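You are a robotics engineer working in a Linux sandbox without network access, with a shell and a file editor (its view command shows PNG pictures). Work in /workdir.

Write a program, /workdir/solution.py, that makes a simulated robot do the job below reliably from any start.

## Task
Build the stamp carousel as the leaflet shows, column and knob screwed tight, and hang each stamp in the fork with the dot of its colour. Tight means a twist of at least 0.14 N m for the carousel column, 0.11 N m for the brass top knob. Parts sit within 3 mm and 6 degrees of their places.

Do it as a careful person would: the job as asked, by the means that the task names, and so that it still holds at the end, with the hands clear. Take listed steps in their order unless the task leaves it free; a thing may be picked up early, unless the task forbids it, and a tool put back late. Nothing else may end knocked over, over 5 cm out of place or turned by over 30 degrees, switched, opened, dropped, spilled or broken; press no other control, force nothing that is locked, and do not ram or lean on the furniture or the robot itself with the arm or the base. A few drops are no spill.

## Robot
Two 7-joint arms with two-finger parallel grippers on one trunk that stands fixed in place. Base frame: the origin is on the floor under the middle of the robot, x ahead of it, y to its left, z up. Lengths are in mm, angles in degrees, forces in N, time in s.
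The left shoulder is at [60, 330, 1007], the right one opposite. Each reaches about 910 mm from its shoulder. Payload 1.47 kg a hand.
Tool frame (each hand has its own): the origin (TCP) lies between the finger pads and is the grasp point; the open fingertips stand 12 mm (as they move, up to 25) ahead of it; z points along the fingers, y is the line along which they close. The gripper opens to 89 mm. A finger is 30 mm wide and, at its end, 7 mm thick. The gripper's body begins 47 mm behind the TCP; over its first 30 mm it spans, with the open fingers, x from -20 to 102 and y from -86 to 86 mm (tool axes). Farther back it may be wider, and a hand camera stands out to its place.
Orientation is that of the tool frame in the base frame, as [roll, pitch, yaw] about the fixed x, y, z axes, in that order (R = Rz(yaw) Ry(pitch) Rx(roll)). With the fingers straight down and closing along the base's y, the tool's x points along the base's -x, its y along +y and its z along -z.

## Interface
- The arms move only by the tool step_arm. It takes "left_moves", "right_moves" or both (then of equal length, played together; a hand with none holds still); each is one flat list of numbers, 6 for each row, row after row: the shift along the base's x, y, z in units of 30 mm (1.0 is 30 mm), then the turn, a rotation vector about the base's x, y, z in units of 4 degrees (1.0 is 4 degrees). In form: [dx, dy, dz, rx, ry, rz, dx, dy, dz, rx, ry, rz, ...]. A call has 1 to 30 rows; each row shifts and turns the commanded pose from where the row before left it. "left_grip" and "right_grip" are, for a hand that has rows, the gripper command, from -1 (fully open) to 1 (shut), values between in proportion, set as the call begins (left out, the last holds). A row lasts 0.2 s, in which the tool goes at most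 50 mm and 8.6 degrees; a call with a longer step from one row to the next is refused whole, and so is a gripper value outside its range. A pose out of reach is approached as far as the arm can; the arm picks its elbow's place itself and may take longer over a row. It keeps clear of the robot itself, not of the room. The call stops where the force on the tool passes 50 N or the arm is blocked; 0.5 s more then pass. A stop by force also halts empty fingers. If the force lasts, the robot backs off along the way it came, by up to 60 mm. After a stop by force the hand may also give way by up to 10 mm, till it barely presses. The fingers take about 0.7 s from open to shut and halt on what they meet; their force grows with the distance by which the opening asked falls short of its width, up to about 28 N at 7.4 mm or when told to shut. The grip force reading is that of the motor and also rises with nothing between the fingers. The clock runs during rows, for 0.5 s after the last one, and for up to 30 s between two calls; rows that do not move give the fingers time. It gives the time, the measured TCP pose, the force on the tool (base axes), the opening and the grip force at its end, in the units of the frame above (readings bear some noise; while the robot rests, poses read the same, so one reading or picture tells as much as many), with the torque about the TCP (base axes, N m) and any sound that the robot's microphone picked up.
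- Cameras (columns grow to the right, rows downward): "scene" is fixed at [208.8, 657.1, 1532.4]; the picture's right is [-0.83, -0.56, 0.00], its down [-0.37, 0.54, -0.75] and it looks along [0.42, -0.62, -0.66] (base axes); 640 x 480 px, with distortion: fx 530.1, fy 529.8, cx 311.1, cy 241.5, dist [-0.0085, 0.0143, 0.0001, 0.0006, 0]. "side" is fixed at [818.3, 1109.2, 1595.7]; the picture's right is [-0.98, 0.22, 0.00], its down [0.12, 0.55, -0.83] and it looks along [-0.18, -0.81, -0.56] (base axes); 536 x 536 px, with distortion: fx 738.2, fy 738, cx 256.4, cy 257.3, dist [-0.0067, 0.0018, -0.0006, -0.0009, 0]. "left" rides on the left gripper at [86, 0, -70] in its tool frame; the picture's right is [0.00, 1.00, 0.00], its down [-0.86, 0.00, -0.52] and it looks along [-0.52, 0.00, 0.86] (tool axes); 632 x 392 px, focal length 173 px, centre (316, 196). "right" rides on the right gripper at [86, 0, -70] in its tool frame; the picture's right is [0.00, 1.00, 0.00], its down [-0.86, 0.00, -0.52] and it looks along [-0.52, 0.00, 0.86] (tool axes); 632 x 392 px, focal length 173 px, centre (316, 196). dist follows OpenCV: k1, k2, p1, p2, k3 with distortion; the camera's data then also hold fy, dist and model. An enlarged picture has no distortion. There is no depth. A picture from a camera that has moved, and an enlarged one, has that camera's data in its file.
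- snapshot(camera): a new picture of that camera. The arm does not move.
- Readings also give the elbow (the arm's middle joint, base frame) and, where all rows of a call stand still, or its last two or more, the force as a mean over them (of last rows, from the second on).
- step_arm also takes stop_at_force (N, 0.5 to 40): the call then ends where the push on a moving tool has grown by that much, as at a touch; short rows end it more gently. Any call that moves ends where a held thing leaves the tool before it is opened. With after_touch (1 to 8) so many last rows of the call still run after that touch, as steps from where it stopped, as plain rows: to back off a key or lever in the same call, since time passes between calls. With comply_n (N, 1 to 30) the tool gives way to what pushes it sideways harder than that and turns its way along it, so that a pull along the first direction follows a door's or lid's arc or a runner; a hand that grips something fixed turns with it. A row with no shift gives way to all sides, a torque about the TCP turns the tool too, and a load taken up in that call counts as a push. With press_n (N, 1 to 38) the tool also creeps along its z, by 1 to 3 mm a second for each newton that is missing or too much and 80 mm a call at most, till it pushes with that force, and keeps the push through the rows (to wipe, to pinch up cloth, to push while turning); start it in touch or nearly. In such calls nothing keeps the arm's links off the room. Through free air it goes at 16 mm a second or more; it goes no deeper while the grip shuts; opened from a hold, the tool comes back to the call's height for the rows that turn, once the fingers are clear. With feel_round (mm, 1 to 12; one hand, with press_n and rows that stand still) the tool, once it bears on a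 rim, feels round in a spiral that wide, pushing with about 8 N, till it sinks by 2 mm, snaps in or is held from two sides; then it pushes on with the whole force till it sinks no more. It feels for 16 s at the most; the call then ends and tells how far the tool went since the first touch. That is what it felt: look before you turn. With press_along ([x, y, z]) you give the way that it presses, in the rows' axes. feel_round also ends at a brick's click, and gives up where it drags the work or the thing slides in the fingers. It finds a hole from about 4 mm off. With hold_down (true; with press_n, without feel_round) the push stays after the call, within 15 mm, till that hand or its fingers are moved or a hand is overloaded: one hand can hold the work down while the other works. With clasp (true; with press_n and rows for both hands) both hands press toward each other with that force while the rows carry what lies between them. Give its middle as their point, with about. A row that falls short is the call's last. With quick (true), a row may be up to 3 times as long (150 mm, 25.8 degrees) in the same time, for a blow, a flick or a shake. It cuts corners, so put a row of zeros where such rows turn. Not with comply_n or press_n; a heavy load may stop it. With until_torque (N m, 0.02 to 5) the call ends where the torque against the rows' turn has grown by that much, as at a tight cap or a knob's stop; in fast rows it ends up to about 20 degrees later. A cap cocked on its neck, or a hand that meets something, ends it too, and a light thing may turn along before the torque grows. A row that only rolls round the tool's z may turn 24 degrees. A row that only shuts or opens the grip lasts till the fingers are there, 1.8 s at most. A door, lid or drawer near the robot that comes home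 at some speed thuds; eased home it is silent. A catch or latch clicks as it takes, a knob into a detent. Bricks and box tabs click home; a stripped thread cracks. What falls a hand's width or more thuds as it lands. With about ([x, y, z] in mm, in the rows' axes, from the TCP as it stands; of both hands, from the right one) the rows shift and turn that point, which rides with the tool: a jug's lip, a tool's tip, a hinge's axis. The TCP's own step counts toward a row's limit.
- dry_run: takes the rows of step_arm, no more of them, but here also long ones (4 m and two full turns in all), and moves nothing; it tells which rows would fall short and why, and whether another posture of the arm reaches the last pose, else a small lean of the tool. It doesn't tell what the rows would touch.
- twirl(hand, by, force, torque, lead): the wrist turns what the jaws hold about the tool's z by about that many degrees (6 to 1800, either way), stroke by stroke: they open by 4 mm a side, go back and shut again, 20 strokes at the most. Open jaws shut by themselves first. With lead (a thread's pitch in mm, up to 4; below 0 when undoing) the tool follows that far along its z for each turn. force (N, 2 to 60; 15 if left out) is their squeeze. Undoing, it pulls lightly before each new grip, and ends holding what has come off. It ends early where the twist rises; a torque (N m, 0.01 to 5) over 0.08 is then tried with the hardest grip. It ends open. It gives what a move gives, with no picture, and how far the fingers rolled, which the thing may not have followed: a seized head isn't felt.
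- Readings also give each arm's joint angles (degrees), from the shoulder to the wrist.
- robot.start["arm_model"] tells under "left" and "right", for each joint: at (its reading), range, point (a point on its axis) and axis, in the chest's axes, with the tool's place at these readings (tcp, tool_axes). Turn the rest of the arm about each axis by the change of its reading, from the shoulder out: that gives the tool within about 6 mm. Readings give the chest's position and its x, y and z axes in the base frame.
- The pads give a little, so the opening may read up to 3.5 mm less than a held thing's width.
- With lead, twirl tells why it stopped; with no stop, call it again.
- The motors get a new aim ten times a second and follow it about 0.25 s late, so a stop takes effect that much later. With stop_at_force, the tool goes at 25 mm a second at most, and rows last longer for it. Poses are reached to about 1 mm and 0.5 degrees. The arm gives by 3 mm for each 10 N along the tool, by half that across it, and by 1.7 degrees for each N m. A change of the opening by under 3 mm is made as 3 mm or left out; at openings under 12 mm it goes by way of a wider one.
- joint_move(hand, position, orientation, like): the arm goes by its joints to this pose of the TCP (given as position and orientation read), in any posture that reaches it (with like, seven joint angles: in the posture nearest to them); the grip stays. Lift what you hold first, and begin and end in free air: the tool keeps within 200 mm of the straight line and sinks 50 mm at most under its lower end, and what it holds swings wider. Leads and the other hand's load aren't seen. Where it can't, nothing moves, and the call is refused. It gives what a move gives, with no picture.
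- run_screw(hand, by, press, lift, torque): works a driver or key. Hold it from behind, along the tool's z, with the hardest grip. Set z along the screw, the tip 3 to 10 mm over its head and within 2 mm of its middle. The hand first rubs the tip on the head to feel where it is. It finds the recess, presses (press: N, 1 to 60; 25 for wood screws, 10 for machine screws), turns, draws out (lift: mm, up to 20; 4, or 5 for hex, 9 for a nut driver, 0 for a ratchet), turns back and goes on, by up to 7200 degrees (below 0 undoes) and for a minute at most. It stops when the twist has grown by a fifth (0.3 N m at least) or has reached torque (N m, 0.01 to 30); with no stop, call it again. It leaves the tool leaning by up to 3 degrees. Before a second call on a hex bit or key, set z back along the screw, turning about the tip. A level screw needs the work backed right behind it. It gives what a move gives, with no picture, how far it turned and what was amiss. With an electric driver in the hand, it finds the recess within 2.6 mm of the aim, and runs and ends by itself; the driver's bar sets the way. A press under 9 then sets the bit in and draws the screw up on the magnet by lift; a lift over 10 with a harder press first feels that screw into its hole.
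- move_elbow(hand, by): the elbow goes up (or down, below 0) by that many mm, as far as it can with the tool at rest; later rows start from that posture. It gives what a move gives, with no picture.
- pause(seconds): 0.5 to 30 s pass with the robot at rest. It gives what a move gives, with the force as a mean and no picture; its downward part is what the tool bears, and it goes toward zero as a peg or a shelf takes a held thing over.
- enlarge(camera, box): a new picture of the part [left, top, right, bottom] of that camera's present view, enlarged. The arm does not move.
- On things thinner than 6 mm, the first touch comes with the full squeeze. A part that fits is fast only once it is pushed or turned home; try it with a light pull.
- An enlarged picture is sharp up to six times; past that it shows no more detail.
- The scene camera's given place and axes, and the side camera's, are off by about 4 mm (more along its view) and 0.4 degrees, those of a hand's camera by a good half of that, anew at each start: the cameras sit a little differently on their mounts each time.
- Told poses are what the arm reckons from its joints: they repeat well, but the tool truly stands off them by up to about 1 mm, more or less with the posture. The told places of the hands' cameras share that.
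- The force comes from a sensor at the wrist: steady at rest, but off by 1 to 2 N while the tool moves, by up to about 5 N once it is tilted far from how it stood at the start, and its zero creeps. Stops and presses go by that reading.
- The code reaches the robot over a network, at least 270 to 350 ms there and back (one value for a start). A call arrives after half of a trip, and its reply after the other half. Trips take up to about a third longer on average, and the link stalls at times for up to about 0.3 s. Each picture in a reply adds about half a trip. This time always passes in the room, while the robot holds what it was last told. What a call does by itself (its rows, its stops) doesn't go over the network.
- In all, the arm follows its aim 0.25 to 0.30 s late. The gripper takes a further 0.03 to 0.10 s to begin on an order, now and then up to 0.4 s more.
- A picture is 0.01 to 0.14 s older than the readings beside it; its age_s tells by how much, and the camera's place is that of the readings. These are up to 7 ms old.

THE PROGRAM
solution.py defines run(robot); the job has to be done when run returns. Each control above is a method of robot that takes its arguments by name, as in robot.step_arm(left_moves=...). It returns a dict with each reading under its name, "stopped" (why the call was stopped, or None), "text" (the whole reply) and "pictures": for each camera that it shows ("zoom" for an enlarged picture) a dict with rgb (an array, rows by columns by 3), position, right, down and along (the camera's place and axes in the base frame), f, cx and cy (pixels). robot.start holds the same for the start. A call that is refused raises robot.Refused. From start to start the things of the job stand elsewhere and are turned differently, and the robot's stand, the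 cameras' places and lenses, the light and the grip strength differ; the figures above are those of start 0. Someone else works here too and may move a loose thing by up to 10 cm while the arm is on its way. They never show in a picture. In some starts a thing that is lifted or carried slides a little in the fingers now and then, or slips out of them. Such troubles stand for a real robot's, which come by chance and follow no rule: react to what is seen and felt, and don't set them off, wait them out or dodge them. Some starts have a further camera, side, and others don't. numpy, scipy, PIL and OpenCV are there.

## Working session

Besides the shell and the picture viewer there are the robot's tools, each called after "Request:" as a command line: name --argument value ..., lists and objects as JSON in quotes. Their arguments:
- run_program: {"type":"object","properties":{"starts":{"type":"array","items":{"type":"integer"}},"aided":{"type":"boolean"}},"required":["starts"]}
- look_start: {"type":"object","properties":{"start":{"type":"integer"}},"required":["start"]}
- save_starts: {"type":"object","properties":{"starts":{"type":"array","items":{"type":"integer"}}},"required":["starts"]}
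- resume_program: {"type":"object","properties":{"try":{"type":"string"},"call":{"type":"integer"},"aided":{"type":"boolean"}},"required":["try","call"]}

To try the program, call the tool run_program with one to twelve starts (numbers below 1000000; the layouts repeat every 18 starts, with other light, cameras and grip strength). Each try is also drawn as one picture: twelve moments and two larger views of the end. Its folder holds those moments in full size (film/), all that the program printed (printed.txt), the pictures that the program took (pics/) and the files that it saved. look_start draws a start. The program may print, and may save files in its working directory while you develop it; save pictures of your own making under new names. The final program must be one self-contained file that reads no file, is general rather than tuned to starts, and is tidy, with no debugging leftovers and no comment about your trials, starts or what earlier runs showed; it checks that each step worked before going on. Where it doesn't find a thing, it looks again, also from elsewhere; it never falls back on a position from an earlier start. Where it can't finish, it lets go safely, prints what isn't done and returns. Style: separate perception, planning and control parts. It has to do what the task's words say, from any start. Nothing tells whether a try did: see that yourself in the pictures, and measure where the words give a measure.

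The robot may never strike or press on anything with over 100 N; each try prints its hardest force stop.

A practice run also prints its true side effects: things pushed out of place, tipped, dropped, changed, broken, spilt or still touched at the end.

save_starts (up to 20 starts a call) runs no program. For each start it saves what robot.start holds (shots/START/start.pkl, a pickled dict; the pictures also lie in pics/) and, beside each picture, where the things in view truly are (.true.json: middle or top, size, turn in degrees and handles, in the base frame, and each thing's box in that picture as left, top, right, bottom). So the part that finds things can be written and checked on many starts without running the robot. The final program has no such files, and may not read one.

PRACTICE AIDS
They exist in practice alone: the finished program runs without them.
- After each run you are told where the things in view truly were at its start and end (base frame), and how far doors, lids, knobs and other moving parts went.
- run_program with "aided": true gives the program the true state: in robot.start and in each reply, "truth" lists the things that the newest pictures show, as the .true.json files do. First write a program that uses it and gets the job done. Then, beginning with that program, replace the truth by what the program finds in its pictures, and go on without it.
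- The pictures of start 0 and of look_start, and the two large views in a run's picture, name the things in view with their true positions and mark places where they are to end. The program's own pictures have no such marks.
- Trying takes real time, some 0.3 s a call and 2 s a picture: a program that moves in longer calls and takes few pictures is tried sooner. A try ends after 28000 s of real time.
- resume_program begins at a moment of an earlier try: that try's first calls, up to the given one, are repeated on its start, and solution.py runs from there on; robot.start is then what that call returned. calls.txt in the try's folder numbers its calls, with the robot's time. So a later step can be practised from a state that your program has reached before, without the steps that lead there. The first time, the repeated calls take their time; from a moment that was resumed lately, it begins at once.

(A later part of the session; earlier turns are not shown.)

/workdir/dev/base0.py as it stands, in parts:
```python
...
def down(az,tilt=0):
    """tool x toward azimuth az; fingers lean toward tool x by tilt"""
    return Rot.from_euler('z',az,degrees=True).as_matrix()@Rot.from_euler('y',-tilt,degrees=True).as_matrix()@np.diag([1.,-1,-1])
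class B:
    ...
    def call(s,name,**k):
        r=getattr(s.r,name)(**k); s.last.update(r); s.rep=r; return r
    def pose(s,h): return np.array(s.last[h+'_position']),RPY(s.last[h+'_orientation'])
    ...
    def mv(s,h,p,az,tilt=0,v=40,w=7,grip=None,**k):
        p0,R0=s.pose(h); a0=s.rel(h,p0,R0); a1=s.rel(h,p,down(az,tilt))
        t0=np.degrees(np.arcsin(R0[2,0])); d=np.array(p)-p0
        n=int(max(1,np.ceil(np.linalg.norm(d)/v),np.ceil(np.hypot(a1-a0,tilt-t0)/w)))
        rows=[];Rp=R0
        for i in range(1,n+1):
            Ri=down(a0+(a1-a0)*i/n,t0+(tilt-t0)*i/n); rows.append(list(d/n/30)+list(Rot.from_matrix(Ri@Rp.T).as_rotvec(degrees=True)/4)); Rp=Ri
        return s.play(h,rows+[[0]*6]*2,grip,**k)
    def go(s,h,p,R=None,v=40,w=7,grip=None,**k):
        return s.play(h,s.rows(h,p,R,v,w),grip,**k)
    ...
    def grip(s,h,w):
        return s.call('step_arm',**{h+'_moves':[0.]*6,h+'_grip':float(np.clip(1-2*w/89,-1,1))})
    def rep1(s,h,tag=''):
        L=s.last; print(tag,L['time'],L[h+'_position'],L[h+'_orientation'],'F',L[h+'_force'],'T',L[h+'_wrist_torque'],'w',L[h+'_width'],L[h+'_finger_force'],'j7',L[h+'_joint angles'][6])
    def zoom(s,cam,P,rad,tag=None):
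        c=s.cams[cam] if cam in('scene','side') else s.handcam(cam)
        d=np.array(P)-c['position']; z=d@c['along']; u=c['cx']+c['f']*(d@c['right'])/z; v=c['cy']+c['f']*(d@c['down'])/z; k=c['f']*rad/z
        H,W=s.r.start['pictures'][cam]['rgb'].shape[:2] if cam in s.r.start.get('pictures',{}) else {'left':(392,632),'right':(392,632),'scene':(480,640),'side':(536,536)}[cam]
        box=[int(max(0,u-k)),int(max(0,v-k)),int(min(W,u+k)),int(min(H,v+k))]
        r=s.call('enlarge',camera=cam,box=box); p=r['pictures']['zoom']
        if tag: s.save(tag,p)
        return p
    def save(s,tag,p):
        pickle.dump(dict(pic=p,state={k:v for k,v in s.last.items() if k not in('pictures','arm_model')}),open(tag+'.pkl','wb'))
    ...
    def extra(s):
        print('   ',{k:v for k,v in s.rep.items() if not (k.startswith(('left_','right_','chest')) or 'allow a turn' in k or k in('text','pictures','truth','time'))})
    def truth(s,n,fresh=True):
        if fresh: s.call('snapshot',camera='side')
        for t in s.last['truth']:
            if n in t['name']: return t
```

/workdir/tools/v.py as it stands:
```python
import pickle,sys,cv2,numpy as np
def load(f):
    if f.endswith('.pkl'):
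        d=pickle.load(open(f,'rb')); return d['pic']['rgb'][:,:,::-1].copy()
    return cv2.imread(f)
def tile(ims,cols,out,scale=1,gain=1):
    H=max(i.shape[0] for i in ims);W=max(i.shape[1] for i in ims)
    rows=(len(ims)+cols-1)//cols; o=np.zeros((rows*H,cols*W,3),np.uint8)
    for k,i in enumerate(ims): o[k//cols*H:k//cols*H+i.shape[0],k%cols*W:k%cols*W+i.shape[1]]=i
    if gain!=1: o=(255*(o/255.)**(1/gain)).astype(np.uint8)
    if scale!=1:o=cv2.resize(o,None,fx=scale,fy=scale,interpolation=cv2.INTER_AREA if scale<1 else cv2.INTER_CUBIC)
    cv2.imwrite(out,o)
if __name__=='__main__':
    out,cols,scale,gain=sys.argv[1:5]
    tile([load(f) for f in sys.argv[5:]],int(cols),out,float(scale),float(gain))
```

Request:
resume_program --try "runs/005_start1" --call 30 --aided true

```text
start 1: the program ran to its end; ended at 226 s after 30 calls; force stops 0; side effects: wj column is still touched; picture: runs/006_start1/film.png
truly, at the start (base frame, mm): iron carousel foot middle [564.0, 144.0, 819.0], turned 4.0 degrees; carousel wheel middle [544.0, 399.0, 811.0], turned 3.0 degrees; red office stamp middle [717.0, -266.0, 837.0], turned -61.0 degrees; yellow office stamp middle [586.0, -14.0, 837.0], turned -32.0 degrees; green office stamp middle [654.0, -170.0, 837.0], turned 91.0 degrees; blue office stamp middle [509.0, -265.0, 837.0], turned -53.0 degrees; purple office stamp middle [565.0, -79.0, 837.0], turned -97.0 degrees; black office stamp middle [475.0, -63.0, 837.0], turned -99.0 degrees; carousel column middle [700.0, 287.0, 869.0], turned -37.0 degrees; brass top knob middle [465.0, 159.0, 813.0], turned -12.0 degrees
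truly, at the end (base frame, mm): iron carousel foot middle [564.0, 144.0, 819.0], turned 4.0 degrees; carousel wheel middle [544.0, 399.0, 811.0], turned 3.0 degrees; red office stamp middle [717.0, -266.0, 837.0], turned -61.0 degrees; yellow office stamp middle [586.0, -14.0, 837.0], turned -32.0 degrees; green office stamp middle [654.0, -170.0, 837.0], turned 91.0 degrees; blue office stamp middle [509.0, -265.0, 837.0], turned -53.0 degrees; purple office stamp middle [565.0, -79.0, 837.0], turned -97.0 degrees; black office stamp middle [475.0, -63.0, 837.0], turned -99.0 degrees; carousel column middle [564.0, 144.0, 894.0], turned -38.0 degrees; brass top knob middle [465.0, 159.0, 813.0], turned -12.0 degrees; stamp carousel leaflet middle [824.0, 31.0, 933.0], turned -87.0 degrees; top tissue drawer middle [598.0, -25.0, 666.0], slid to 0.0 (shut 0.0, open 336.0)
truly, parts that move: top card drawer slides from 0 (shut) to 336 (open) mm: 0 at the start, 0 to 0 on the way, 0 at the end; top tissue drawer slides from 0 (shut) to 336 (open) mm: 0 at the start, 0 to 0 on the way, 0 at the end
grip 186.3 [565.3, 143.5, 930.7] [-179.9, 0.9, -15.8] F [-0.2, 0.5, 0.2] T [-0.06, -0.03, -0.04] w 22.1 25.6 j7 5.8
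0 -17.2 [-0.07, -0.03, 0.2] [-0.1, 0.0, 0.1] None  []
1 -19.5 [-0.02, -0.01, 0.18] [-0.1, -0.1, 0.1] None  []
2 -21.3 [-0.02, -0.03, 0.15] [-0.1, -0.1, 0.2] -38.0 4.0 []
3 -23.5 [-0.06, -0.01, 0.13] [0.0, 0.1, 0.2] None  []
4 -25.4 [-0.06, -0.04, 0.14] [-0.3, 0.2, 0.1] None  []
5 -27.4 [-0.05, -0.02, 0.17] [-0.2, 0.1, 0.1] -38.0 4.0 []
6 -29.4 [-0.08, -0.04, 0.21] [-0.3, 0.2, 0.2] None  []
7 -31.3 [-0.05, -0.02, 0.22] [-0.3, 0.1, 0.2] None  []
8 -33.4 [-0.05, -0.03, 0.21] [-0.2, 0.1, 0.1] -38.0 4.0 []
9 -35.3 [-0.06, 0.02, 0.19] [0.0, 0.2, 0.0] None  []
10 -37.5 [-0.02, 0.02, 0.16] [0.1, -0.2, 0.1] None  []
11 -39.4 [-0.06, -0.01, 0.15] [0.0, 0.0, 0.1] -38.0 4.0 []
12 -41.5 [-0.06, 0.03, 0.13] [-1.3, -1.9, 0.2] None  []
13 -43.6 [-0.07, -0.03, 0.15] [-0.7, -0.6, 0.1] None  []
14 -45.3 [-0.09, 0.03, 0.17] [-1.1, -1.7, 0.3] -38.0 4.0 []
15 -47.4 [-0.08, -0.06, 0.18] [0.5, -2.6, 0.2] None  []
16 -49.1 [-0.08, -0.02, 0.23] [0.4, -2.2, 0.0] None  []
17 -51.1 [-0.08, 0.01, 0.24] [-1.2, -1.9, 0.3] -38.0 4.0 []
18 -53.6 [-0.05, -0.01, 0.18] [-1.9, -1.9, 0.3] None  []
19 -55.4 [-0.11, 0.01, 0.18] [-1.1, -2.2, 0.1] None  []
20 -57.4 [-0.11, 0.01, 0.16] [-1.9, -1.8, 0.3] -38.0 4.0 []
21 -59.3 [-0.1, -0.03, 0.14] [-1.5, -2.5, 0.1] None  []
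    {'stopped': None}
```

```bash
cd /workdir; cat > dev/e3.py <<'E'
def run(robot):
    b=B(robot); h='left'
    b.cams={c:b.call('snapshot',camera=c)['pictures'][c] for c in('scene','side')}
    F=np.array([564,144.]); W=[544,399]; K=[465,159]
    b.grip(h,50); b.mv(h,[*F,1010],0); b.zoom(h,[*F,930],50,'d0')
    b.mv(h,[*W,1010],0); b.mv(h,[*W,870],0); b.zoom(h,[*W,803],80,'d1')
    b.mv(h,[*W,830],0,v=10); b.grip(h,0); b.rep1(h,'grip')
    b.mv(h,[*W,1010],0,v=20); b.rep1(h,'lift'); b.mv(h,[*F,1010],0,v=25); b.mv(h,[*F,998],0,v=25); b.rep1(h,'over')
    b.save('d2',b.call('snapshot',camera=h)['pictures'][h])
    b.go(h,[*F,955],v=1.5,stop_at_force=4); b.rep1(h,'touch'); print(b.truth('wheel'))
    b.call('step_arm',left_moves=[0]*6*3,press_n=6,feel_round=3); b.rep1(h,'press'); b.extra(); print(b.truth('wheel'))
    b.grip(h,50); b.mv(h,[*F,1020],0); print(b.truth('wheel')); b.zoom(h,[*F,933],80,'d3')
    b.mv(h,[*K,1020],0); b.mv(h,[*K,880],0);b.zoom(h,[*K,815],40,'d4'); b.mv(h,[*K,836],0,v=10); b.grip(h,0); b.rep1(h,'grip')
    b.mv(h,[*K,1020],0,v=20); b.rep1(h,'lift'); b.mv(h,[*F,1020],0,v=25); b.mv(h,[*F,1005],0,v=25); b.rep1(h,'over'); b.zoom(h,[*F,970],40,'d5')
    b.go(h,[*F,980],v=1,stop_at_force=4); b.rep1(h,'touch'); print(b.truth('knob'))
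    for i in range(4):
        b.call('twirl',hand=h,by=720,force=20,torque=0.16,lead=1.0); b.rep1(h,'tw'); b.extra()
        print(b.truth('knob'),b.truth('wheel',False)['yaw'],b.truth('column',False)['yaw'])
        if b.rep.get('stopped'): break
    b.grip(h,0); b.rep1(h,'grip')
    for i in range(16):
        r=b.call('step_arm',left_moves=[0,0,0,0,0,-0.5]+[0]*18); 
        c=b.truth('knob')['yaw'] if i%3==0 else None
        print(i,r['left_orientation'][2],r['left_wrist_torque'][2],c,[b.truth(n,False)['yaw'] for n in('foot','column','wheel')] if c else '')
    b.grip(h,50); b.mv(h,[*F,1060],0); b.zoom('scene',[*F,930],90,'d6')
E
cat dev/base0.py dev/e3.py > solution.py
```

```text
(no output)
```

Request:
resume_program --try "runs/005_start1" --call 30 --aided true

```text
start 1: the program ran to its end; ended at 291 s after 67 calls; force stops 1, the hardest at 64 N; side effects: none; picture: runs/007_start1/film.png
truly, at the start (base frame, mm): iron carousel foot middle [564.0, 144.0, 819.0], turned 4.0 degrees; carousel wheel middle [544.0, 399.0, 811.0], turned 3.0 degrees; red office stamp middle [717.0, -266.0, 837.0], turned -61.0 degrees; yellow office stamp middle [586.0, -14.0, 837.0], turned -32.0 degrees; green office stamp middle [654.0, -170.0, 837.0], turned 91.0 degrees; blue office stamp middle [509.0, -265.0, 837.0], turned -53.0 degrees; purple office stamp middle [565.0, -79.0, 837.0], turned -97.0 degrees; black office stamp middle [475.0, -63.0, 837.0], turned -99.0 degrees; carousel column middle [700.0, 287.0, 869.0], turned -37.0 degrees; brass top knob middle [465.0, 159.0, 813.0], turned -12.0 degrees
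truly, at the end (base frame, mm): iron carousel foot middle [565.0, 143.0, 819.0], turned 3.0 degrees; carousel wheel middle [565.0, 143.0, 940.0], turned 23.0 degrees; red office stamp middle [717.0, -266.0, 837.0], turned -61.0 degrees; yellow office stamp middle [586.0, -14.0, 837.0], turned -32.0 degrees; green office stamp middle [654.0, -170.0, 837.0], turned 91.0 degrees; blue office stamp middle [509.0, -265.0, 837.0], turned -53.0 degrees; purple office stamp middle [565.0, -79.0, 837.0], turned -97.0 degrees; black office stamp middle [475.0, -63.0, 837.0], turned -99.0 degrees; carousel column middle [565.0, 143.0, 894.0], turned -36.0 degrees; brass top knob middle [465.0, 159.0, 813.0], turned -12.0 degrees; stamp carousel leaflet middle [824.0, 31.0, 933.0], turned -87.0 degrees; top tissue drawer middle [598.0, -25.0, 666.0], slid to 0.0 (shut 0.0, open 336.0)
truly, parts that move: top tissue drawer slides from 0 (shut) to 336 (open) mm: 0 at the start, 0 to 0 on the way, 0 at the end; top card drawer slides from 0 (shut) to 336 (open) mm: 0 at the start, 0 to 0 on the way, 0 at the end; third card drawer slides from 0 (shut) to 336 (open) mm: 0 at the start, 0 to 0 on the way, 0 at the end; third tissue drawer slides from 0 (shut) to 336 (open) mm: 0 at the start, 0 to 0 on the way, 0 at the end
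0.05, -0.03, 0.0] w 0.0 19.9 j7 21.0
STOP stopped in row 23 (left hand): the force on the tool changed by as much as was asked; the 
touch 244.7 [564.2, 144.1, 987.3] [179.7, 0.1, -0.1] F [-0.4, 0.4, 0.7] T [-0.04, -0.02, 0.0] w 0.0 18.9 j7 21.0
{'name': 'brass top knob', 'centre': [465.0, 159.0, 813.0], 'size': [28.0, 28.0, 27.0], 'yaw': -12.0, 'tilt': 0, 'foot_top_z': [800.0, 827.0]}
tw 247.5 [564.3, 144.1, 987.4] [179.7, 0.1, -0.1] F [-0.2, 0.4, 0.4] T [-0.05, -0.01, 0.0] w 0.0 20.4 j7 21.0
    {'stopped': 'the jaws are shut, and hold nothing', 'stops so far': '1, the hardest at 64 N', 'fingers rolled': 0.0, 'strokes': 0}
{'name': 'brass top knob', 'centre': [465.0, 159.0, 813.0], 'size': [28.0, 28.0, 27.0], 'yaw': -12.0, 'tilt': 0, 'foot_top_z': [800.0, 827.0]} 23.0 -36.0
tw 250.4 [564.3, 144.1, 987.4] [179.7, 0.1, -0.1] F [-0.3, 0.3, 0.3] T [-0.05, -0.02, 0.0] w 0.0 20.5 j7 21.0
    {'stopped': 'the jaws are shut, and hold nothing', 'stops so far': '1, the hardest at 64 N', 'fingers rolled': 0.0, 'strokes': 0}
{'name': 'brass top knob', 'centre': [465.0, 159.0, 813.0], 'size': [28.0, 28.0, 27.0], 'yaw': -12.0, 'tilt': 0, 'foot_top_z': [800.0, 827.0]} 23.0 -36.0
tw 253.2 [564.3, 144.1, 987.4] [179.7, 0.1, -0.1] F [-0.3, 0.3, 0.3] T [-0.04, -0.03, 0.0] w 0.0 20.1 j7 21.0
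    {'stopped': 'the jaws are shut, and hold nothing', 'stops so far': '1, the hardest at 64 N', 'fingers rolled': 0.0, 'strokes': 0}
{'name': 'brass top knob', 'centre': [465.0, 159.0, 813.0], 'size': [28.0, 28.0, 27.0], 'yaw': -12.0, 'tilt': 0, 'foot_top_z': [800.0, 827.0]} 23.0 -36.0
tw 256.1 [564.3, 144.1, 987.4] [179.7, 0.1, -0.1] F [-0.2, 0.3, 0.3] T [-0.05, -0.01, 0.0] w 0.0 20.4 j7 21.0
    {'stopped': 'the jaws are shut, and hold nothing', 'stops so far': '1, the hardest at 64 N', 'fingers rolled': 0.0, 'strokes': 0}
{'name': 'brass top knob', 'centre': [465.0, 159.0, 813.0], 'size': [28.0, 28.0, 27.0], 'yaw': -12.0, 'tilt': 0, 'foot_top_z': [800.0, 827.0]} 23.0 -36.0
grip 257.6 [564.3, 144.1, 987.4] [179.7, 0.1, -0.1] F [-0.3, 0.4, 0.3] T [-0.07, -0.03, 0.0] w 0.0 20.7 j7 21.0
0 -2.0 0.0 -12.0 [3.0, -36.0, 23.0]
1 -4.2 0.0 None 
2 -6.1 0.0 None 
3 -8.1 0.0 -12.0 [3.0, -36.0, 23.0]
4 -10.1 0.0 None 
5 -11.8 0.0 None 
6 -14.0 0.0 -12.0 [3.0, -36.0, 23.0]
7 -16.0 0.01 None 
8 -18.2 0.01 None 
9 -19.9 0.0 -12.0 [3.0, -36.0, 23.0]
10 -22.1 0.0 None 
11 -23.8 0.01 None 
12 -26.0 0.0 -12.0 [3.0, -36.0, 23.0]
13 -27.9 0.0 None 
14 -30.1 0.0 None 
15 -31.8 0.0 -12.0 [3.0, -36.0, 23.0]
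```

```bash
cd /workdir; R=runs/007_start1; head -c 2500 $R/printed.txt;  python3 tools/v.py view/a.png 4 0.6 1.3 $R/d?.pkl; tail -2 $R/calls.txt
```

```text
grip 198.7 [543.9, 398.7, 829.9] [-179.8, 0.1, 0.0] F [-0.6, 0.7, 1.1] T [-0.08, -0.05, 0.03] w 25.9 24.4 j7 -9.7
lift 202.0 [543.3, 398.6, 1010.0] [179.8, 0.2, 0.0] F [-0.1, 0.5, -1.6] T [-0.07, 0.0, -0.01] w 25.9 25.1 j7 -8.5
over 207.1 [563.9, 143.2, 998.1] [-179.8, -0.1, 0.0] F [-0.2, 0.4, -1.4] T [-0.06, -0.01, -0.01] w 25.9 24.5 j7 21.4
STOP stopped in row 15 (left hand): the force on the tool changed by as much as was asked; the 
touch 211.3 [564.5, 143.6, 980.3] [-179.8, -0.1, 0.0] F [-0.1, 0.3, -1.5] T [-0.04, 0.0, -0.01] w 25.9 24.4 j7 21.5
{'name': 'carousel wheel', 'centre': [565.0, 143.0, 961.0], 'size': [150.0, 149.0, 21.0], 'yaw': 3.0, 'tilt': 0, 'foot_top_z': [950.0, 972.0]}
press 220.5 [563.3, 143.6, 958.4] [179.6, -1.2, -0.4] F [3.6, -1.2, -2.0] T [-0.07, -0.02, 0.0] w 24.0 25.0 j7 21.0
    {'stopped': 'stopped in row 3 (left hand): it sank and bears again, or is held from two sides; the commanded pose is now the measured one', 'the left tool went since the first touch': [-1.6, 0.2, 0.0], 'stopped in row 3 (left hand)': 'it sank and bears again, or is held from two sides; the commanded pose is now the measured one'}
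{'name': 'carousel wheel', 'centre': [564.0, 143.0, 940.0], 'size': [150.0, 149.0, 21.0], 'yaw': 22.0, 'tilt': 1, 'foot_top_z': [928.0, 952.0]}
{'name': 'carousel wheel', 'centre': [565.0, 143.0, 940.0], 'size': [150.0, 149.0, 21.0], 'yaw': 22.0, 'tilt': 0, 'foot_top_z': [929.0, 951.0]}
STOP stopped in row 4 (left hand): the force on the tool passed its limit at 64 N (the readings
grip 232.6 [468.3, 155.9, 881.1] [178.5, -4.5, -0.3] F [-5.1, 0.8, 2.3] T [-0.1, -0.32, -0.04] w 0.0 20.5 j7 23.0
lift 235.3 [465.9, 159.0, 1020.1] [179.7, 0.2, 0.4] F [-0.2, 0.3, 0.1] T [-0.05, -0.01, 0.0] w 0.0 20.7 j7 22.2
over 238.8 [564.4, 144.2, 1005.6] [179.7, 0.1, -0.1] F [-0.3, 0.4, 0.0] T [-0.05, -0.03, 0.0] w 0.0 19.9 j7 21.0
STOP stopped in row 23 (left hand): the force on the tool changed by as much as was asked; the 
touch 244.7 [564.2, 144.1, 987.3] [179.7, 0.1, -0.1] F [-0.4, 0.4, 0.7] T [-0.04, -0.02, 0.0] w 0.0 18.9 j7 21.0
{'name': 'brass top knob', 'centre': [465.0, 159.0, 813.0], 'size': [28.0, 28.0, 27.0], 'yaw': -12.0, 'tilt': 0, 'foot_top_z': [800.0, 827.0]}
tw 247.5 [564.3, 144.1, 987.4] [179.7, 0.1, -0.1] F [-0.2, 0.4, 0.4] T [-0.05, -0.01, 0.0] w 0.0 20.4 j7 21.0
    {'stopped': 'the jaws are shut, and hold nothing', 'stops so far': '1, the hardest at 64 N', 'fingers rolled': 0.0, 'strokes': 0}
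{'name': 'brass top knob', 'c96 290.6 s step_arm
97 290.9 s enlarge
```

View /workdir/view/a.png

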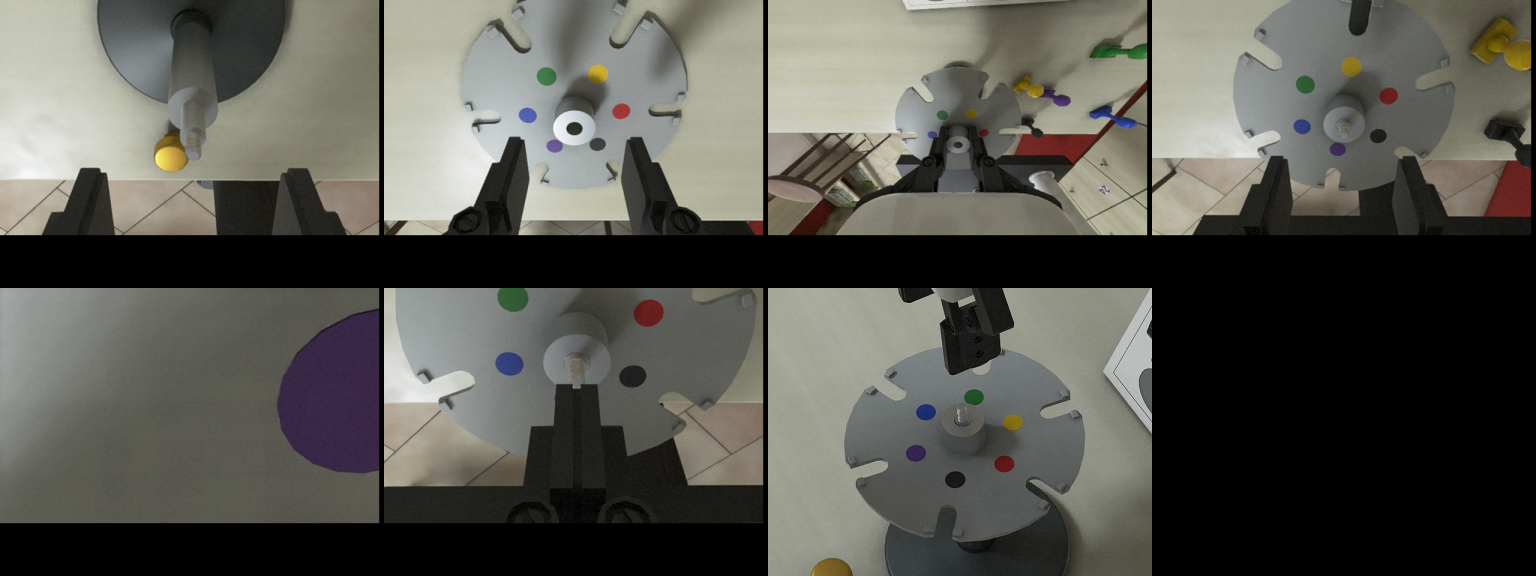

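```bash
cd /workdir; cat > dev/e3.py <<'E'
def run(robot):
    b=B(robot); h='left'
    b.cams={c:b.call('snapshot',camera=c)['pictures'][c] for c in('scene','side')}
    F=np.array([564,144.]); W=[544,399]; K=[465,159]
    b.grip(h,50); b.mv(h,[*F,1010],0); b.mv(h,[*K,1010],-110); b.mv(h,[*K,837],-110,v=20); b.grip(h,0); b.rep1(h,'gripK')
    b.mv(h,[*K,870],-110); b.mv(h,[460,300,870],-110);b.mv(h,[460,300,839],-110,v=10); b.go(h,[460,300,830],v=1,stop_at_force=3); b.rep1(h,'put'); b.grip(h,50); b.mv(h,[460,300,900],-110); K=b.truth('knob')['centre'][:2]; print(K)
    b.mv(h,[*W,900],0); b.mv(h,[*W,830],0,v=10); b.grip(h,0); b.rep1(h,'grip')
    b.mv(h,[*W,1010],0,v=20); b.mv(h,[*F,1010],0,v=25); b.mv(h,[*F,984],0,v=10); print(b.truth('wheel'))
    for dx,dy in [(0,0),(-.5,0),(-.5,.5),(-1,.3),(0,.6),(-.5,-.5),(.5,0),(0,-.6),(-1,-.4),(-1,1)]:
        b.mv(h,[F[0]+dx,F[1]+dy,982],0); b.mv(h,[F[0]+dx,F[1]+dy,982],0); p=b.pose(h)[0]
        r=b.go(h,p-[0,0,6],v=.75,stop_at_force=3); b.rep1(h,'poke')
        if not r['stopped']: break
    b.go(h,b.pose(h)[0]-[0,0,22],v=1,stop_at_force=5); b.rep1(h,'down'); print(b.truth('wheel'))
    b.grip(h,50); b.mv(h,[*F,1020],0); print(b.truth('wheel'))
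    b.mv(h,[*K,1020],90); b.mv(h,[*K,880],90);b.zoom(h,[*K,815],40,'d4'); b.mv(h,[*K,837],90,v=10); b.grip(h,0); b.rep1(h,'grip')
    b.mv(h,[*K,1020],90,v=20); b.mv(h,[*F,1020],0,v=25); b.mv(h,[*F,1005],0,v=25); b.rep1(h,'over'); b.zoom(h,[*F,970],40,'d5')
    b.go(h,[*F,980],v=1,stop_at_force=4); b.rep1(h,'touch'); print(b.truth('knob'))
    for i in range(4):
        b.call('twirl',hand=h,by=720,force=20,torque=0.16,lead=1.0); b.rep1(h,'tw'); b.extra()
        print(b.truth('knob'),b.truth('wheel',False)['yaw'],b.truth('column',False)['yaw'])
        if b.rep.get('stopped'): break
    b.grip(h,0); b.rep1(h,'grip')
    for i in range(14):
        r=b.call('step_arm',left_moves=[0,0,0,0,0,-0.5]+[0]*18); 
        c=b.truth('knob')['yaw'] if i%3==0 else None
        print(i,r['left_orientation'][2],r['left_wrist_torque'][2],c,[b.truth(n,False)['yaw'] for n in('foot','column','wheel')] if c else '')
    b.grip(h,50); b.go(h,[*F,1060]); b.zoom('scene',[*F,930],90,'d6')
E
cat dev/base0.py dev/e3.py > solution.py
```

```text
(no output)
```

Request:
resume_program --try "runs/005_start1" --call 30 --aided true

```text
start 1: the program ran to its end; ended at 455 s after 71 calls; force stops 0; side effects: none; picture: runs/008_start1/film.png
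truly, at the start (base frame, mm): iron carousel foot middle [564.0, 144.0, 819.0], turned 4.0 degrees; carousel wheel middle [544.0, 399.0, 811.0], turned 3.0 degrees; red office stamp middle [717.0, -266.0, 837.0], turned -61.0 degrees; yellow office stamp middle [586.0, -14.0, 837.0], turned -32.0 degrees; green office stamp middle [654.0, -170.0, 837.0], turned 91.0 degrees; blue office stamp middle [509.0, -265.0, 837.0], turned -53.0 degrees; purple office stamp middle [565.0, -79.0, 837.0], turned -97.0 degrees; black office stamp middle [475.0, -63.0, 837.0], turned -99.0 degrees; carousel column middle [700.0, 287.0, 869.0], turned -37.0 degrees; brass top knob middle [465.0, 159.0, 813.0], turned -12.0 degrees
truly, at the end (base frame, mm): iron carousel foot middle [563.0, 143.0, 819.0], turned 2.0 degrees; carousel wheel middle [563.0, 143.0, 940.0], turned 1.0 degrees; red office stamp middle [717.0, -266.0, 837.0], turned -61.0 degrees; yellow office stamp middle [586.0, -14.0, 837.0], turned -32.0 degrees; green office stamp middle [654.0, -170.0, 837.0], turned 91.0 degrees; blue office stamp middle [509.0, -265.0, 837.0], turned -53.0 degrees; purple office stamp middle [565.0, -79.0, 837.0], turned -97.0 degrees; black office stamp middle [475.0, -63.0, 837.0], turned -99.0 degrees; carousel column middle [563.0, 143.0, 894.0], turned -39.0 degrees; brass top knob middle [563.0, 143.0, 965.0], turned -104.0 degrees; stamp carousel leaflet middle [824.0, 31.0, 933.0], turned -87.0 degrees; top tissue drawer middle [598.0, -25.0, 666.0], slid to 0.0 (shut 0.0, open 336.0)
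truly, parts that move: top tissue drawer slides from 0 (shut) to 336 (open) mm: 0 at the start, 0 to 0 on the way, 0 at the end; third tissue drawer slides from 0 (shut) to 336 (open) mm: 0 at the start, 0 to 0 on the way, 0 at the end; top card drawer slides from 0 (shut) to 336 (open) mm: 0 at the start, 0 to 0 on the way, 0 at the end; third card drawer slides from 0 (shut) to 336 (open) mm: 0 at the start, 0 to 0 on the way, 0 at the end
.0]}
grip 251.1 [461.1, 299.4, 837.2] [-179.9, 0.0, 90.3] F [-0.1, 0.5, 0.3] T [-0.08, -0.03, 0.0] w 27.6 25.0 j7 94.6
over 259.8 [564.0, 144.7, 1005.2] [-179.9, 0.3, -0.1] F [-0.1, 0.4, -0.6] T [-0.07, 0.01, -0.01] w 27.6 24.9 j7 21.3
STOP stopped in row 11 (left hand): the force on the tool changed by as much as was asked; the 
touch 263.2 [564.1, 144.1, 995.3] [180.0, 0.3, -0.1] F [-0.5, -0.2, -0.7] T [-0.09, 0.02, 0.01] w 27.6 24.6 j7 21.4
{'name': 'brass top knob', 'centre': [564.0, 144.0, 971.0], 'size': [28.0, 28.0, 27.0], 'yaw': -102.0, 'tilt': 0, 'foot_top_z': [958.0, 985.0]}
tw 303.6 [564.8, 144.0, 993.4] [179.9, 0.8, -179.8] F [0.0, 0.3, 0.0] T [-0.04, 0.01, 0.0] w 41.5 0.1 j7 -155.5
    {'stopped': None, 'fingers rolled': 720.0, 'strokes': 5}
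{'name': 'brass top knob', 'centre': [564.0, 144.0, 969.0], 'size': [28.0, 28.0, 27.0], 'yaw': -102.0, 'tilt': 0, 'foot_top_z': [956.0, 983.0]} 3.0 -38.0
tw 353.7 [564.4, 144.2, 991.8] [-179.4, 0.6, 180.0] F [-0.1, 0.6, 0.3] T [-0.08, 0.0, 0.0] w 41.5 0.1 j7 -156.4
    {'stopped': None, 'fingers rolled': 720.0, 'strokes': 5}
{'name': 'brass top knob', 'centre': [564.0, 144.0, 967.0], 'size': [28.0, 28.0, 27.0], 'yaw': -102.0, 'tilt': 0, 'foot_top_z': [954.0, 981.0]} 3.0 -38.0
tw 411.5 [564.6, 145.0, 988.9] [-179.1, -0.4, -116.7] F [-0.1, 0.3, -0.2] T [-0.05, 0.0, 0.01] w 41.5 0.0 j7 -94.3
    {'stopped': 'the twist at the wrist rose to the torque asked for', 'fingers rolled': 669.0, 'strokes': 6}
{'name': 'brass top knob', 'centre': [564.0, 144.0, 965.0], 'size': [28.0, 28.0, 27.0], 'yaw': -101.0, 'tilt': 0, 'foot_top_z': [952.0, 979.0]} 3.0 -38.0
tw 423.9 [564.7, 145.1, 988.9] [-179.3, -0.4, -117.4] F [-0.2, 0.3, -0.2] T [-0.05, -0.02, 0.0] w 41.5 0.1 j7 -94.9
    {'stopped': 'the twist at the wrist rose to the torque asked for', 'fingers rolled': 1.0, 'strokes': 2}
{'name': 'brass top knob', 'centre': [564.0, 144.0, 965.0], 'size': [28.0, 28.0, 27.0], 'yaw': -102.0, 'tilt': 0, 'foot_top_z': [952.0, 979.0]} 3.0 -38.0
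grip 425.6 [564.8, 145.1, 988.9] [-179.2, -0.4, -117.4] F [0.0, 0.2, -0.1] T [-0.05, -0.02, -0.02] w 27.6 25.0 j7 -94.9
0 -119.1 0.31 -102.0 [4.0, -38.0, 3.0]
1 -121.0 0.27 None 
2 -123.0 0.22 None 
3 -125.5 0.18 -102.0 [4.0, -38.0, 3.0]
4 -127.2 0.2 None 
5 -129.2 0.16 None 
6 -131.4 0.11 -102.0 [4.0, -38.0, 3.0]
7 -133.3 0.13 None 
8 -135.1 0.18 None 
9 -137.0 0.25 -102.0 [4.0, -38.0, 3.0]
10 -139.0 0.27 None 
11 -141.2 0.31 None 
12 -142.9 0.3 -103.0 [3.0, -39.0, 2.0]
13 -145.2 0.26 None
```

```bash
cd /workdir; R=runs/008_start1; grep -v STOP $R/printed.txt | head -c 2500;  python3 tools/v.py view/a.png 3 0.6 1.3 $R/d?.pkl; tail -2 $R/calls.txt
```

```text
gripK 198.9 [464.8, 158.0, 837.5] [179.9, 0.0, -110.0] F [-0.1, 0.3, 0.2] T [-0.05, 0.0, -0.01] w 27.6 24.5 j7 -86.1
put 206.3 [460.4, 299.5, 837.7] [-179.7, -0.1, -110.0] F [0.0, 0.3, 0.2] T [-0.05, 0.0, 0.0] w 27.6 24.8 j7 -105.9
[461.0, 300.0]
grip 218.0 [543.9, 398.6, 830.5] [-180.0, 0.0, 0.0] F [-0.6, 0.3, 0.1] T [-0.18, -0.03, -0.04] w 25.9 24.0 j7 -9.9
{'name': 'carousel wheel', 'centre': [564.0, 144.0, 965.0], 'size': [150.0, 149.0, 21.0], 'yaw': 3.0, 'tilt': 0, 'foot_top_z': [954.0, 976.0]}
poke 232.3 [564.6, 143.9, 975.7] [180.0, 0.1, 0.0] F [-0.1, 0.4, -1.6] T [-0.05, 0.01, 0.0] w 25.9 24.8 j7 21.3
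down 237.2 [564.5, 143.9, 959.6] [180.0, 0.1, 0.0] F [-0.3, 0.4, 0.1] T [-0.07, -0.01, 0.0] w 25.9 24.8 j7 21.4
{'name': 'carousel wheel', 'centre': [565.0, 144.0, 940.0], 'size': [150.0, 149.0, 21.0], 'yaw': 3.0, 'tilt': 0, 'foot_top_z': [929.0, 951.0]}
{'name': 'carousel wheel', 'centre': [565.0, 144.0, 940.0], 'size': [150.0, 149.0, 21.0], 'yaw': 3.0, 'tilt': 0, 'foot_top_z': [929.0, 951.0]}
grip 251.1 [461.1, 299.4, 837.2] [-179.9, 0.0, 90.3] F [-0.1, 0.5, 0.3] T [-0.08, -0.03, 0.0] w 27.6 25.0 j7 94.6
over 259.8 [564.0, 144.7, 1005.2] [-179.9, 0.3, -0.1] F [-0.1, 0.4, -0.6] T [-0.07, 0.01, -0.01] w 27.6 24.9 j7 21.3
touch 263.2 [564.1, 144.1, 995.3] [180.0, 0.3, -0.1] F [-0.5, -0.2, -0.7] T [-0.09, 0.02, 0.01] w 27.6 24.6 j7 21.4
{'name': 'brass top knob', 'centre': [564.0, 144.0, 971.0], 'size': [28.0, 28.0, 27.0], 'yaw': -102.0, 'tilt': 0, 'foot_top_z': [958.0, 985.0]}
tw 303.6 [564.8, 144.0, 993.4] [179.9, 0.8, -179.8] F [0.0, 0.3, 0.0] T [-0.04, 0.01, 0.0] w 41.5 0.1 j7 -155.5
    {'stopped': None, 'fingers rolled': 720.0, 'strokes': 5}
{'name': 'brass top knob', 'centre': [564.0, 144.0, 969.0], 'size': [28.0, 28.0, 27.0], 'yaw': -102.0, 'tilt': 0, 'foot_top_z': [956.0, 983.0]} 3.0 -38.0
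tw 353.7 [564.4, 144.2, 991.8] [-179.4, 0.6, 180.0] F [-0.1, 0.6, 0.3] T [-0.08, 0.0, 0.0] w 41.5 0.1 j7 -156.4
    {'stopped': None, 'fingers rolled': 720.0, 'strokes': 5}
{'name': 'brass top knob', 'centre': [564.0, 144.0, 967.0], 'size': [28.0, 28.0, 27.0], 'yaw': -102.0, 'tilt': 0, 'foot_top_z': [954.0, 981.0]} 3.0 -38.0
tw 411.5 [564.6, 145.0, 988.9] [-179.1, -0.4, -116.7] F [-0.1, 0.3, -0.2] T [-0.05, 0.0, 0.01] w 41.5 0.0 j7 -94.3
    {'stopped': 'the twist at the wrist rose to the torque asked for', 'fingers rolled': 669.0, 'strokes': 6}
{'name': 'brass top knob', 'centre': [564.0, 144.0, 965.0], 'size': [28.0, 28.0, 27.0], 'yaw': -101.0, 'tilt': 0, '100 453.9 s step_arm
101 454.3 s enlarge
```

View /workdir/view/a.png

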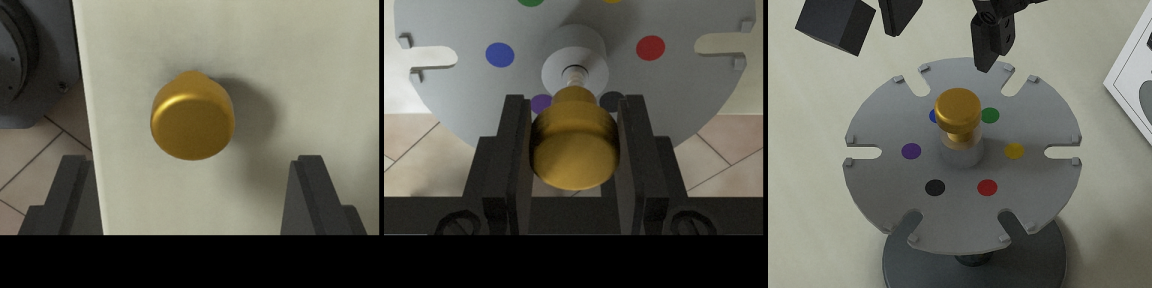

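```bash
cd /workdir; cat > dev/e3.py <<'E'
def run(robot):
    b=B(robot); h='right'
    b.cams={c:b.call('snapshot',camera=c)['pictures'][c] for c in('scene','side')}
    b.mv('left',[450,450,1100],0)
    for name,off,tilt,rr,paz in (('black',-150,0,56.5,0),('red',-90,20,58,20),('yellow',-30,20,55,0)):
        w=b.truth('wheel'); F=np.array(w['centre'][:2]); s=b.truth(name); S=s['centre'][:2]
        a=w['yaw']+off; u=np.array([np.cos(np.radians(a)),np.sin(np.radians(a))]); d=(a+90-s['yaw']+180)%360-180
        if abs(d)>70: d=(d+90)%180-90
        paz=25-d/2 if tilt else 0
        R=down(paz,tilt); o=-R[:,2]*(25-6)*1.0 if not tilt else -R[:,2]*20+[0,0,2]
        G=np.array([*S,864])+o
        b.grip(h,45); b.mv(h,[G[0],G[1],1020],paz,tilt); b.mv(h,G+[0,0,40],paz,tilt); b.zoom(h,[*S,840],45,'s0'+name); b.mv(h,G,paz,tilt,v=10); b.grip(h,0); b.rep1(h,'grip')
        o2=Rot.from_euler('z',d,degrees=True).apply(o)
        b.mv(h,G+[0,0,130],paz,tilt,v=20); print(b.truth(name))
        T=lambda r,z: np.array([*(F+u*r),z])+o2
        b.mv(h,T(110,1000),paz+d,tilt,v=25); b.mv(h,T(95,952),paz+d,tilt,v=15);b.mv(h,T(95,952),paz+d,tilt,v=15); b.zoom(h,[*(F+u*60),930],70,'s1'+name); print(b.truth(name))
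        b.go(h,T(rr,952),v=3,stop_at_force=3); b.rep1(h,'in'); print(b.truth(name),b.truth('wheel',False))
        b.go(h,T(rr,938),v=1,stop_at_force=3); b.rep1(h,'down'); print(b.truth(name),b.truth('wheel',False)); b.zoom('scene',[*(F+u*56),935],45,'s2'+name)
        b.grip(h,45); b.go(h,b.pose(h)[0]+[0,0,60]); print(b.truth(name),b.truth('wheel',False), F+u*56.5); b.zoom(h,[*(F+u*40),933],70,'s3'+name)
        if name=='black':
            b.grip(h,0); w=b.truth('wheel')
    b.zoom('scene',[*F,930],90,'s4')
E
cat dev/base0.py dev/e3.py > solution.py
```

```text
(no output)
```

Request:
resume_program --try "runs/008_start1" --call 101 --aided true

```text
start 1: the program ran to its end; ended at 566 s after 78 calls; force stops 0; side effects: none; picture: runs/009_start1/film.png
truly, at the start (base frame, mm): iron carousel foot middle [564.0, 144.0, 819.0], turned 4.0 degrees; carousel wheel middle [544.0, 399.0, 811.0], turned 3.0 degrees; red office stamp middle [717.0, -266.0, 837.0], turned -61.0 degrees; yellow office stamp middle [586.0, -14.0, 837.0], turned -32.0 degrees; green office stamp middle [654.0, -170.0, 837.0], turned 91.0 degrees; blue office stamp middle [509.0, -265.0, 837.0], turned -53.0 degrees; purple office stamp middle [565.0, -79.0, 837.0], turned -97.0 degrees; black office stamp middle [475.0, -63.0, 837.0], turned -99.0 degrees; carousel column middle [700.0, 287.0, 869.0], turned -37.0 degrees; brass top knob middle [465.0, 159.0, 813.0], turned -12.0 degrees
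truly, at the end (base frame, mm): iron carousel foot middle [563.0, 143.0, 819.0], turned 2.0 degrees; carousel wheel middle [563.0, 143.0, 940.0], turned 2.0 degrees; red office stamp middle [565.0, 85.0, 916.0], turned 1.0 degrees; yellow office stamp middle [612.0, 116.0, 916.0], turned -118.0 degrees; green office stamp middle [654.0, -170.0, 837.0], turned 91.0 degrees; blue office stamp middle [509.0, -265.0, 837.0], turned -53.0 degrees; purple office stamp middle [565.0, -79.0, 837.0], turned -97.0 degrees; black office stamp middle [514.0, 113.0, 916.0], turned -60.0 degrees; carousel column middle [563.0, 143.0, 894.0], turned -39.0 degrees; brass top knob middle [563.0, 143.0, 965.0], turned -104.0 degrees; stamp carousel leaflet middle [824.0, 31.0, 933.0], turned -87.0 degrees; top tissue drawer middle [598.0, -25.0, 666.0], slid to 0.0 (shut 0.0, open 336.0)
truly, parts that move: top tissue drawer slides from 0 (shut) to 336 (open) mm: 0 at the start, 0 to 0 on the way, 0 at the end; third tissue drawer slides from 0 (shut) to 336 (open) mm: 0 at the start, 0 to 0 on the way, 0 at the end; top card drawer slides from 0 (shut) to 336 (open) mm: 0 at the start, 0 to 0 on the way, 0 at the end; third card drawer slides from 0 (shut) to 336 (open) mm: 0 at the start, 0 to 0 on the way, 0 at the end
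w': 1.0, 'tilt': 0, 'foot_top_z': [929.0, 951.0]}
STOP stopped in row 15 (right hand): the force on the tool changed by as much as was asked; the
down 527.5 [561.2, 79.0, 962.2] [179.9, -20.3, 56.4] F [0.7, -0.1, 1.0] T [0.12, 0.06, 0.06] w 23.6 25.3 j7 -18.4
{'name': 'red office stamp', 'centre': [566.0, 85.0, 915.0], 'size': [40.0, 24.0, 74.0], 'yaw': 1.0, 'tilt': 1, 'foot_top_z': [878.0, 953.0]} {'name': 'carousel wheel', 'centre': [563.0, 143.0, 940.0], 'size': [150.0, 149.0, 21.0], 'yaw': 2.0, 'tilt': 2, 'foot_top_z': [927.0, 954.0]}
{'name': 'red office stamp', 'centre': [565.0, 85.0, 916.0], 'size': [40.0, 24.0, 74.0], 'yaw': 1.0, 'tilt': 0, 'foot_top_z': [879.0, 954.0]} {'name': 'carousel wheel', 'centre': [563.0, 143.0, 940.0], 'size': [150.0, 149.0, 21.0], 'yaw': 2.0, 'tilt': 0, 'foot_top_z': [929.0, 951.0]} [564.98606096  86.50860522]
grip 541.6 [584.1, -20.6, 885.0] [-180.0, -19.9, 67.8] F [0.5, -0.7, 0.0] T [0.1, 0.07, 0.06] w 23.6 24.8 j7 -48.3
{'name': 'yellow office stamp', 'centre': [586.0, -14.0, 967.0], 'size': [40.0, 24.0, 74.0], 'yaw': -31.0, 'tilt': 1, 'foot_top_z': [930.0, 1005.0]}
{'name': 'yellow office stamp', 'centre': [647.0, 99.0, 925.0], 'size': [40.0, 24.0, 74.0], 'yaw': -118.0, 'tilt': 1, 'foot_top_z': [887.0, 962.0]}
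in 556.9 [605.7, 118.8, 973.3] [179.9, -19.8, -18.1] F [0.6, 0.5, -0.2] T [-0.06, 0.09, -0.03] w 23.6 25.1 j7 65.7
{'name': 'yellow office stamp', 'centre': [613.0, 117.0, 925.0], 'size': [40.0, 24.0, 74.0], 'yaw': -118.0, 'tilt': 1, 'foot_top_z': [888.0, 963.0]} {'name': 'carousel wheel', 'centre': [563.0, 143.0, 940.0], 'size': [150.0, 149.0, 21.0], 'yaw': 2.0, 'tilt': 0, 'foot_top_z': [929.0, 951.0]}
STOP stopped in row 14 (right hand): the force on the tool changed by as much as was asked; the
down 561.0 [605.2, 118.4, 962.9] [-180.0, -19.9, -18.1] F [0.8, 0.6, 0.7] T [-0.06, 0.12, -0.02] w 23.6 25.2 j7 66.3
{'name': 'yellow office stamp', 'centre': [612.0, 117.0, 915.0], 'size': [40.0, 24.0, 74.0], 'yaw': -118.0, 'tilt': 1, 'foot_top_z': [878.0, 953.0]} {'name': 'carousel wheel', 'centre': [563.0, 143.0, 940.0], 'size': [150.0, 149.0, 21.0], 'yaw': 2.0, 'tilt': 2, 'foot_top_z': [926.0, 954.0]}
{'name': 'yellow office stamp', 'centre': [612.0, 116.0, 916.0], 'size': [40.0, 24.0, 74.0], 'yaw': -118.0, 'tilt': 0, 'foot_top_z': [879.0, 954.0]} {'name': 'carousel wheel', 'centre': [563.0, 143.0, 940.0], 'size': [150.0, 149.0, 21.0], 'yaw': 2.0, 'tilt': 0, 'foot_top_z': [929.0, 951.0]} [612.886539  116.4748567]
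```

```bash
cd /workdir; R=runs/009_start1; cat $R/printed.txt | sed "s/'size': \[[^]]*\], //g; s/'name': //g; s/office stamp//g; s/'//g" | cut -c1-260 | head -14;  python3 tools/v.py view/a.png 4 0.6 1.3 $R/s?black.pkl $R/s?red.pkl $R/s[12]yellow.pkl $R/s3yellow.pkl $R/s4.pkl; tail -2 $R/calls.txt
```

```text
grip 472.2 [474.9, -62.8, 883.6] [-179.7, -0.2, 0.4] F [-0.1, 0.0, -0.4] T [0.01, -0.01, 0.01] w 23.6 25.4 j7 33.4
{black , centre: [474.0, -63.0, 967.0], yaw: -100.0, tilt: 0, foot_top_z: [930.0, 1005.0]}
{black , centre: [482.0, 94.0, 925.0], yaw: -60.0, tilt: 0, foot_top_z: [887.0, 962.0]}
in 485.7 [514.6, 113.8, 971.7] [-179.9, -0.1, 39.9] F [-0.2, 0.1, -0.8] T [-0.01, -0.02, -0.01] w 23.6 25.1 j7 9.0
{black , centre: [514.0, 113.0, 925.0], yaw: -60.0, tilt: 0, foot_top_z: [888.0, 963.0]} {carousel wheel, centre: [563.0, 143.0, 940.0], yaw: 1.0, tilt: 0, foot_top_z: [929.0, 951.0]}
STOP stopped in row 13 (right hand): the force on the tool changed by as much as was asked; the
down 489.6 [514.7, 113.9, 961.6] [-179.9, -0.1, 39.9] F [-0.1, 0.1, 0.1] T [0.0, -0.02, 0.0] w 23.6 25.3 j7 9.0
{black , centre: [514.0, 113.0, 915.0], yaw: -60.0, tilt: 0, foot_top_z: [878.0, 953.0]} {carousel wheel, centre: [563.0, 143.0, 940.0], yaw: 1.0, tilt: 2, foot_top_z: [926.0, 954.0]}
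{black , centre: [515.0, 113.0, 916.0], yaw: -60.0, tilt: 0, foot_top_z: [879.0, 954.0]} {carousel wheel, centre: [564.0, 143.0, 940.0], yaw: 1.0, tilt: 0, foot_top_z: [929.0, 951.0]} [514.57004751 113.90034877]
grip 507.8 [710.0, -264.8, 884.3] [-179.9, -19.8, -5.6] F [0.5, 0.1, -0.2] T [-0.01, 0.06, 0.01] w 23.6 25.6 j7 16.6
{red , centre: [717.0, -267.0, 968.0], yaw: -61.0, tilt: 1, foot_top_z: [931.0, 1006.0]}
{red , centre: [565.0, 47.0, 926.0], yaw: 1.0, tilt: 0, foot_top_z: [888.0, 963.0]}
in 523.0 [561.4, 80.2, 972.8] [179.9, -19.9, 56.4] F [0.7, -0.9, 0.0] T [0.11, 0.12, 0.07] w 23.6 24.9 j7 -18.1
{red , centre: [566.0, 85.0, 926.0], yaw: 1.0, tilt: 0, foot_top_z: [889.0, 963.0]} {carousel wheel, centre: [564.0, 143.0, 940.0], yaw: 1.0, tilt: 0, foot_top_z: [929.0, 951.0]}
178 565.4 s enlarge
179 565.9 s enlarge
```

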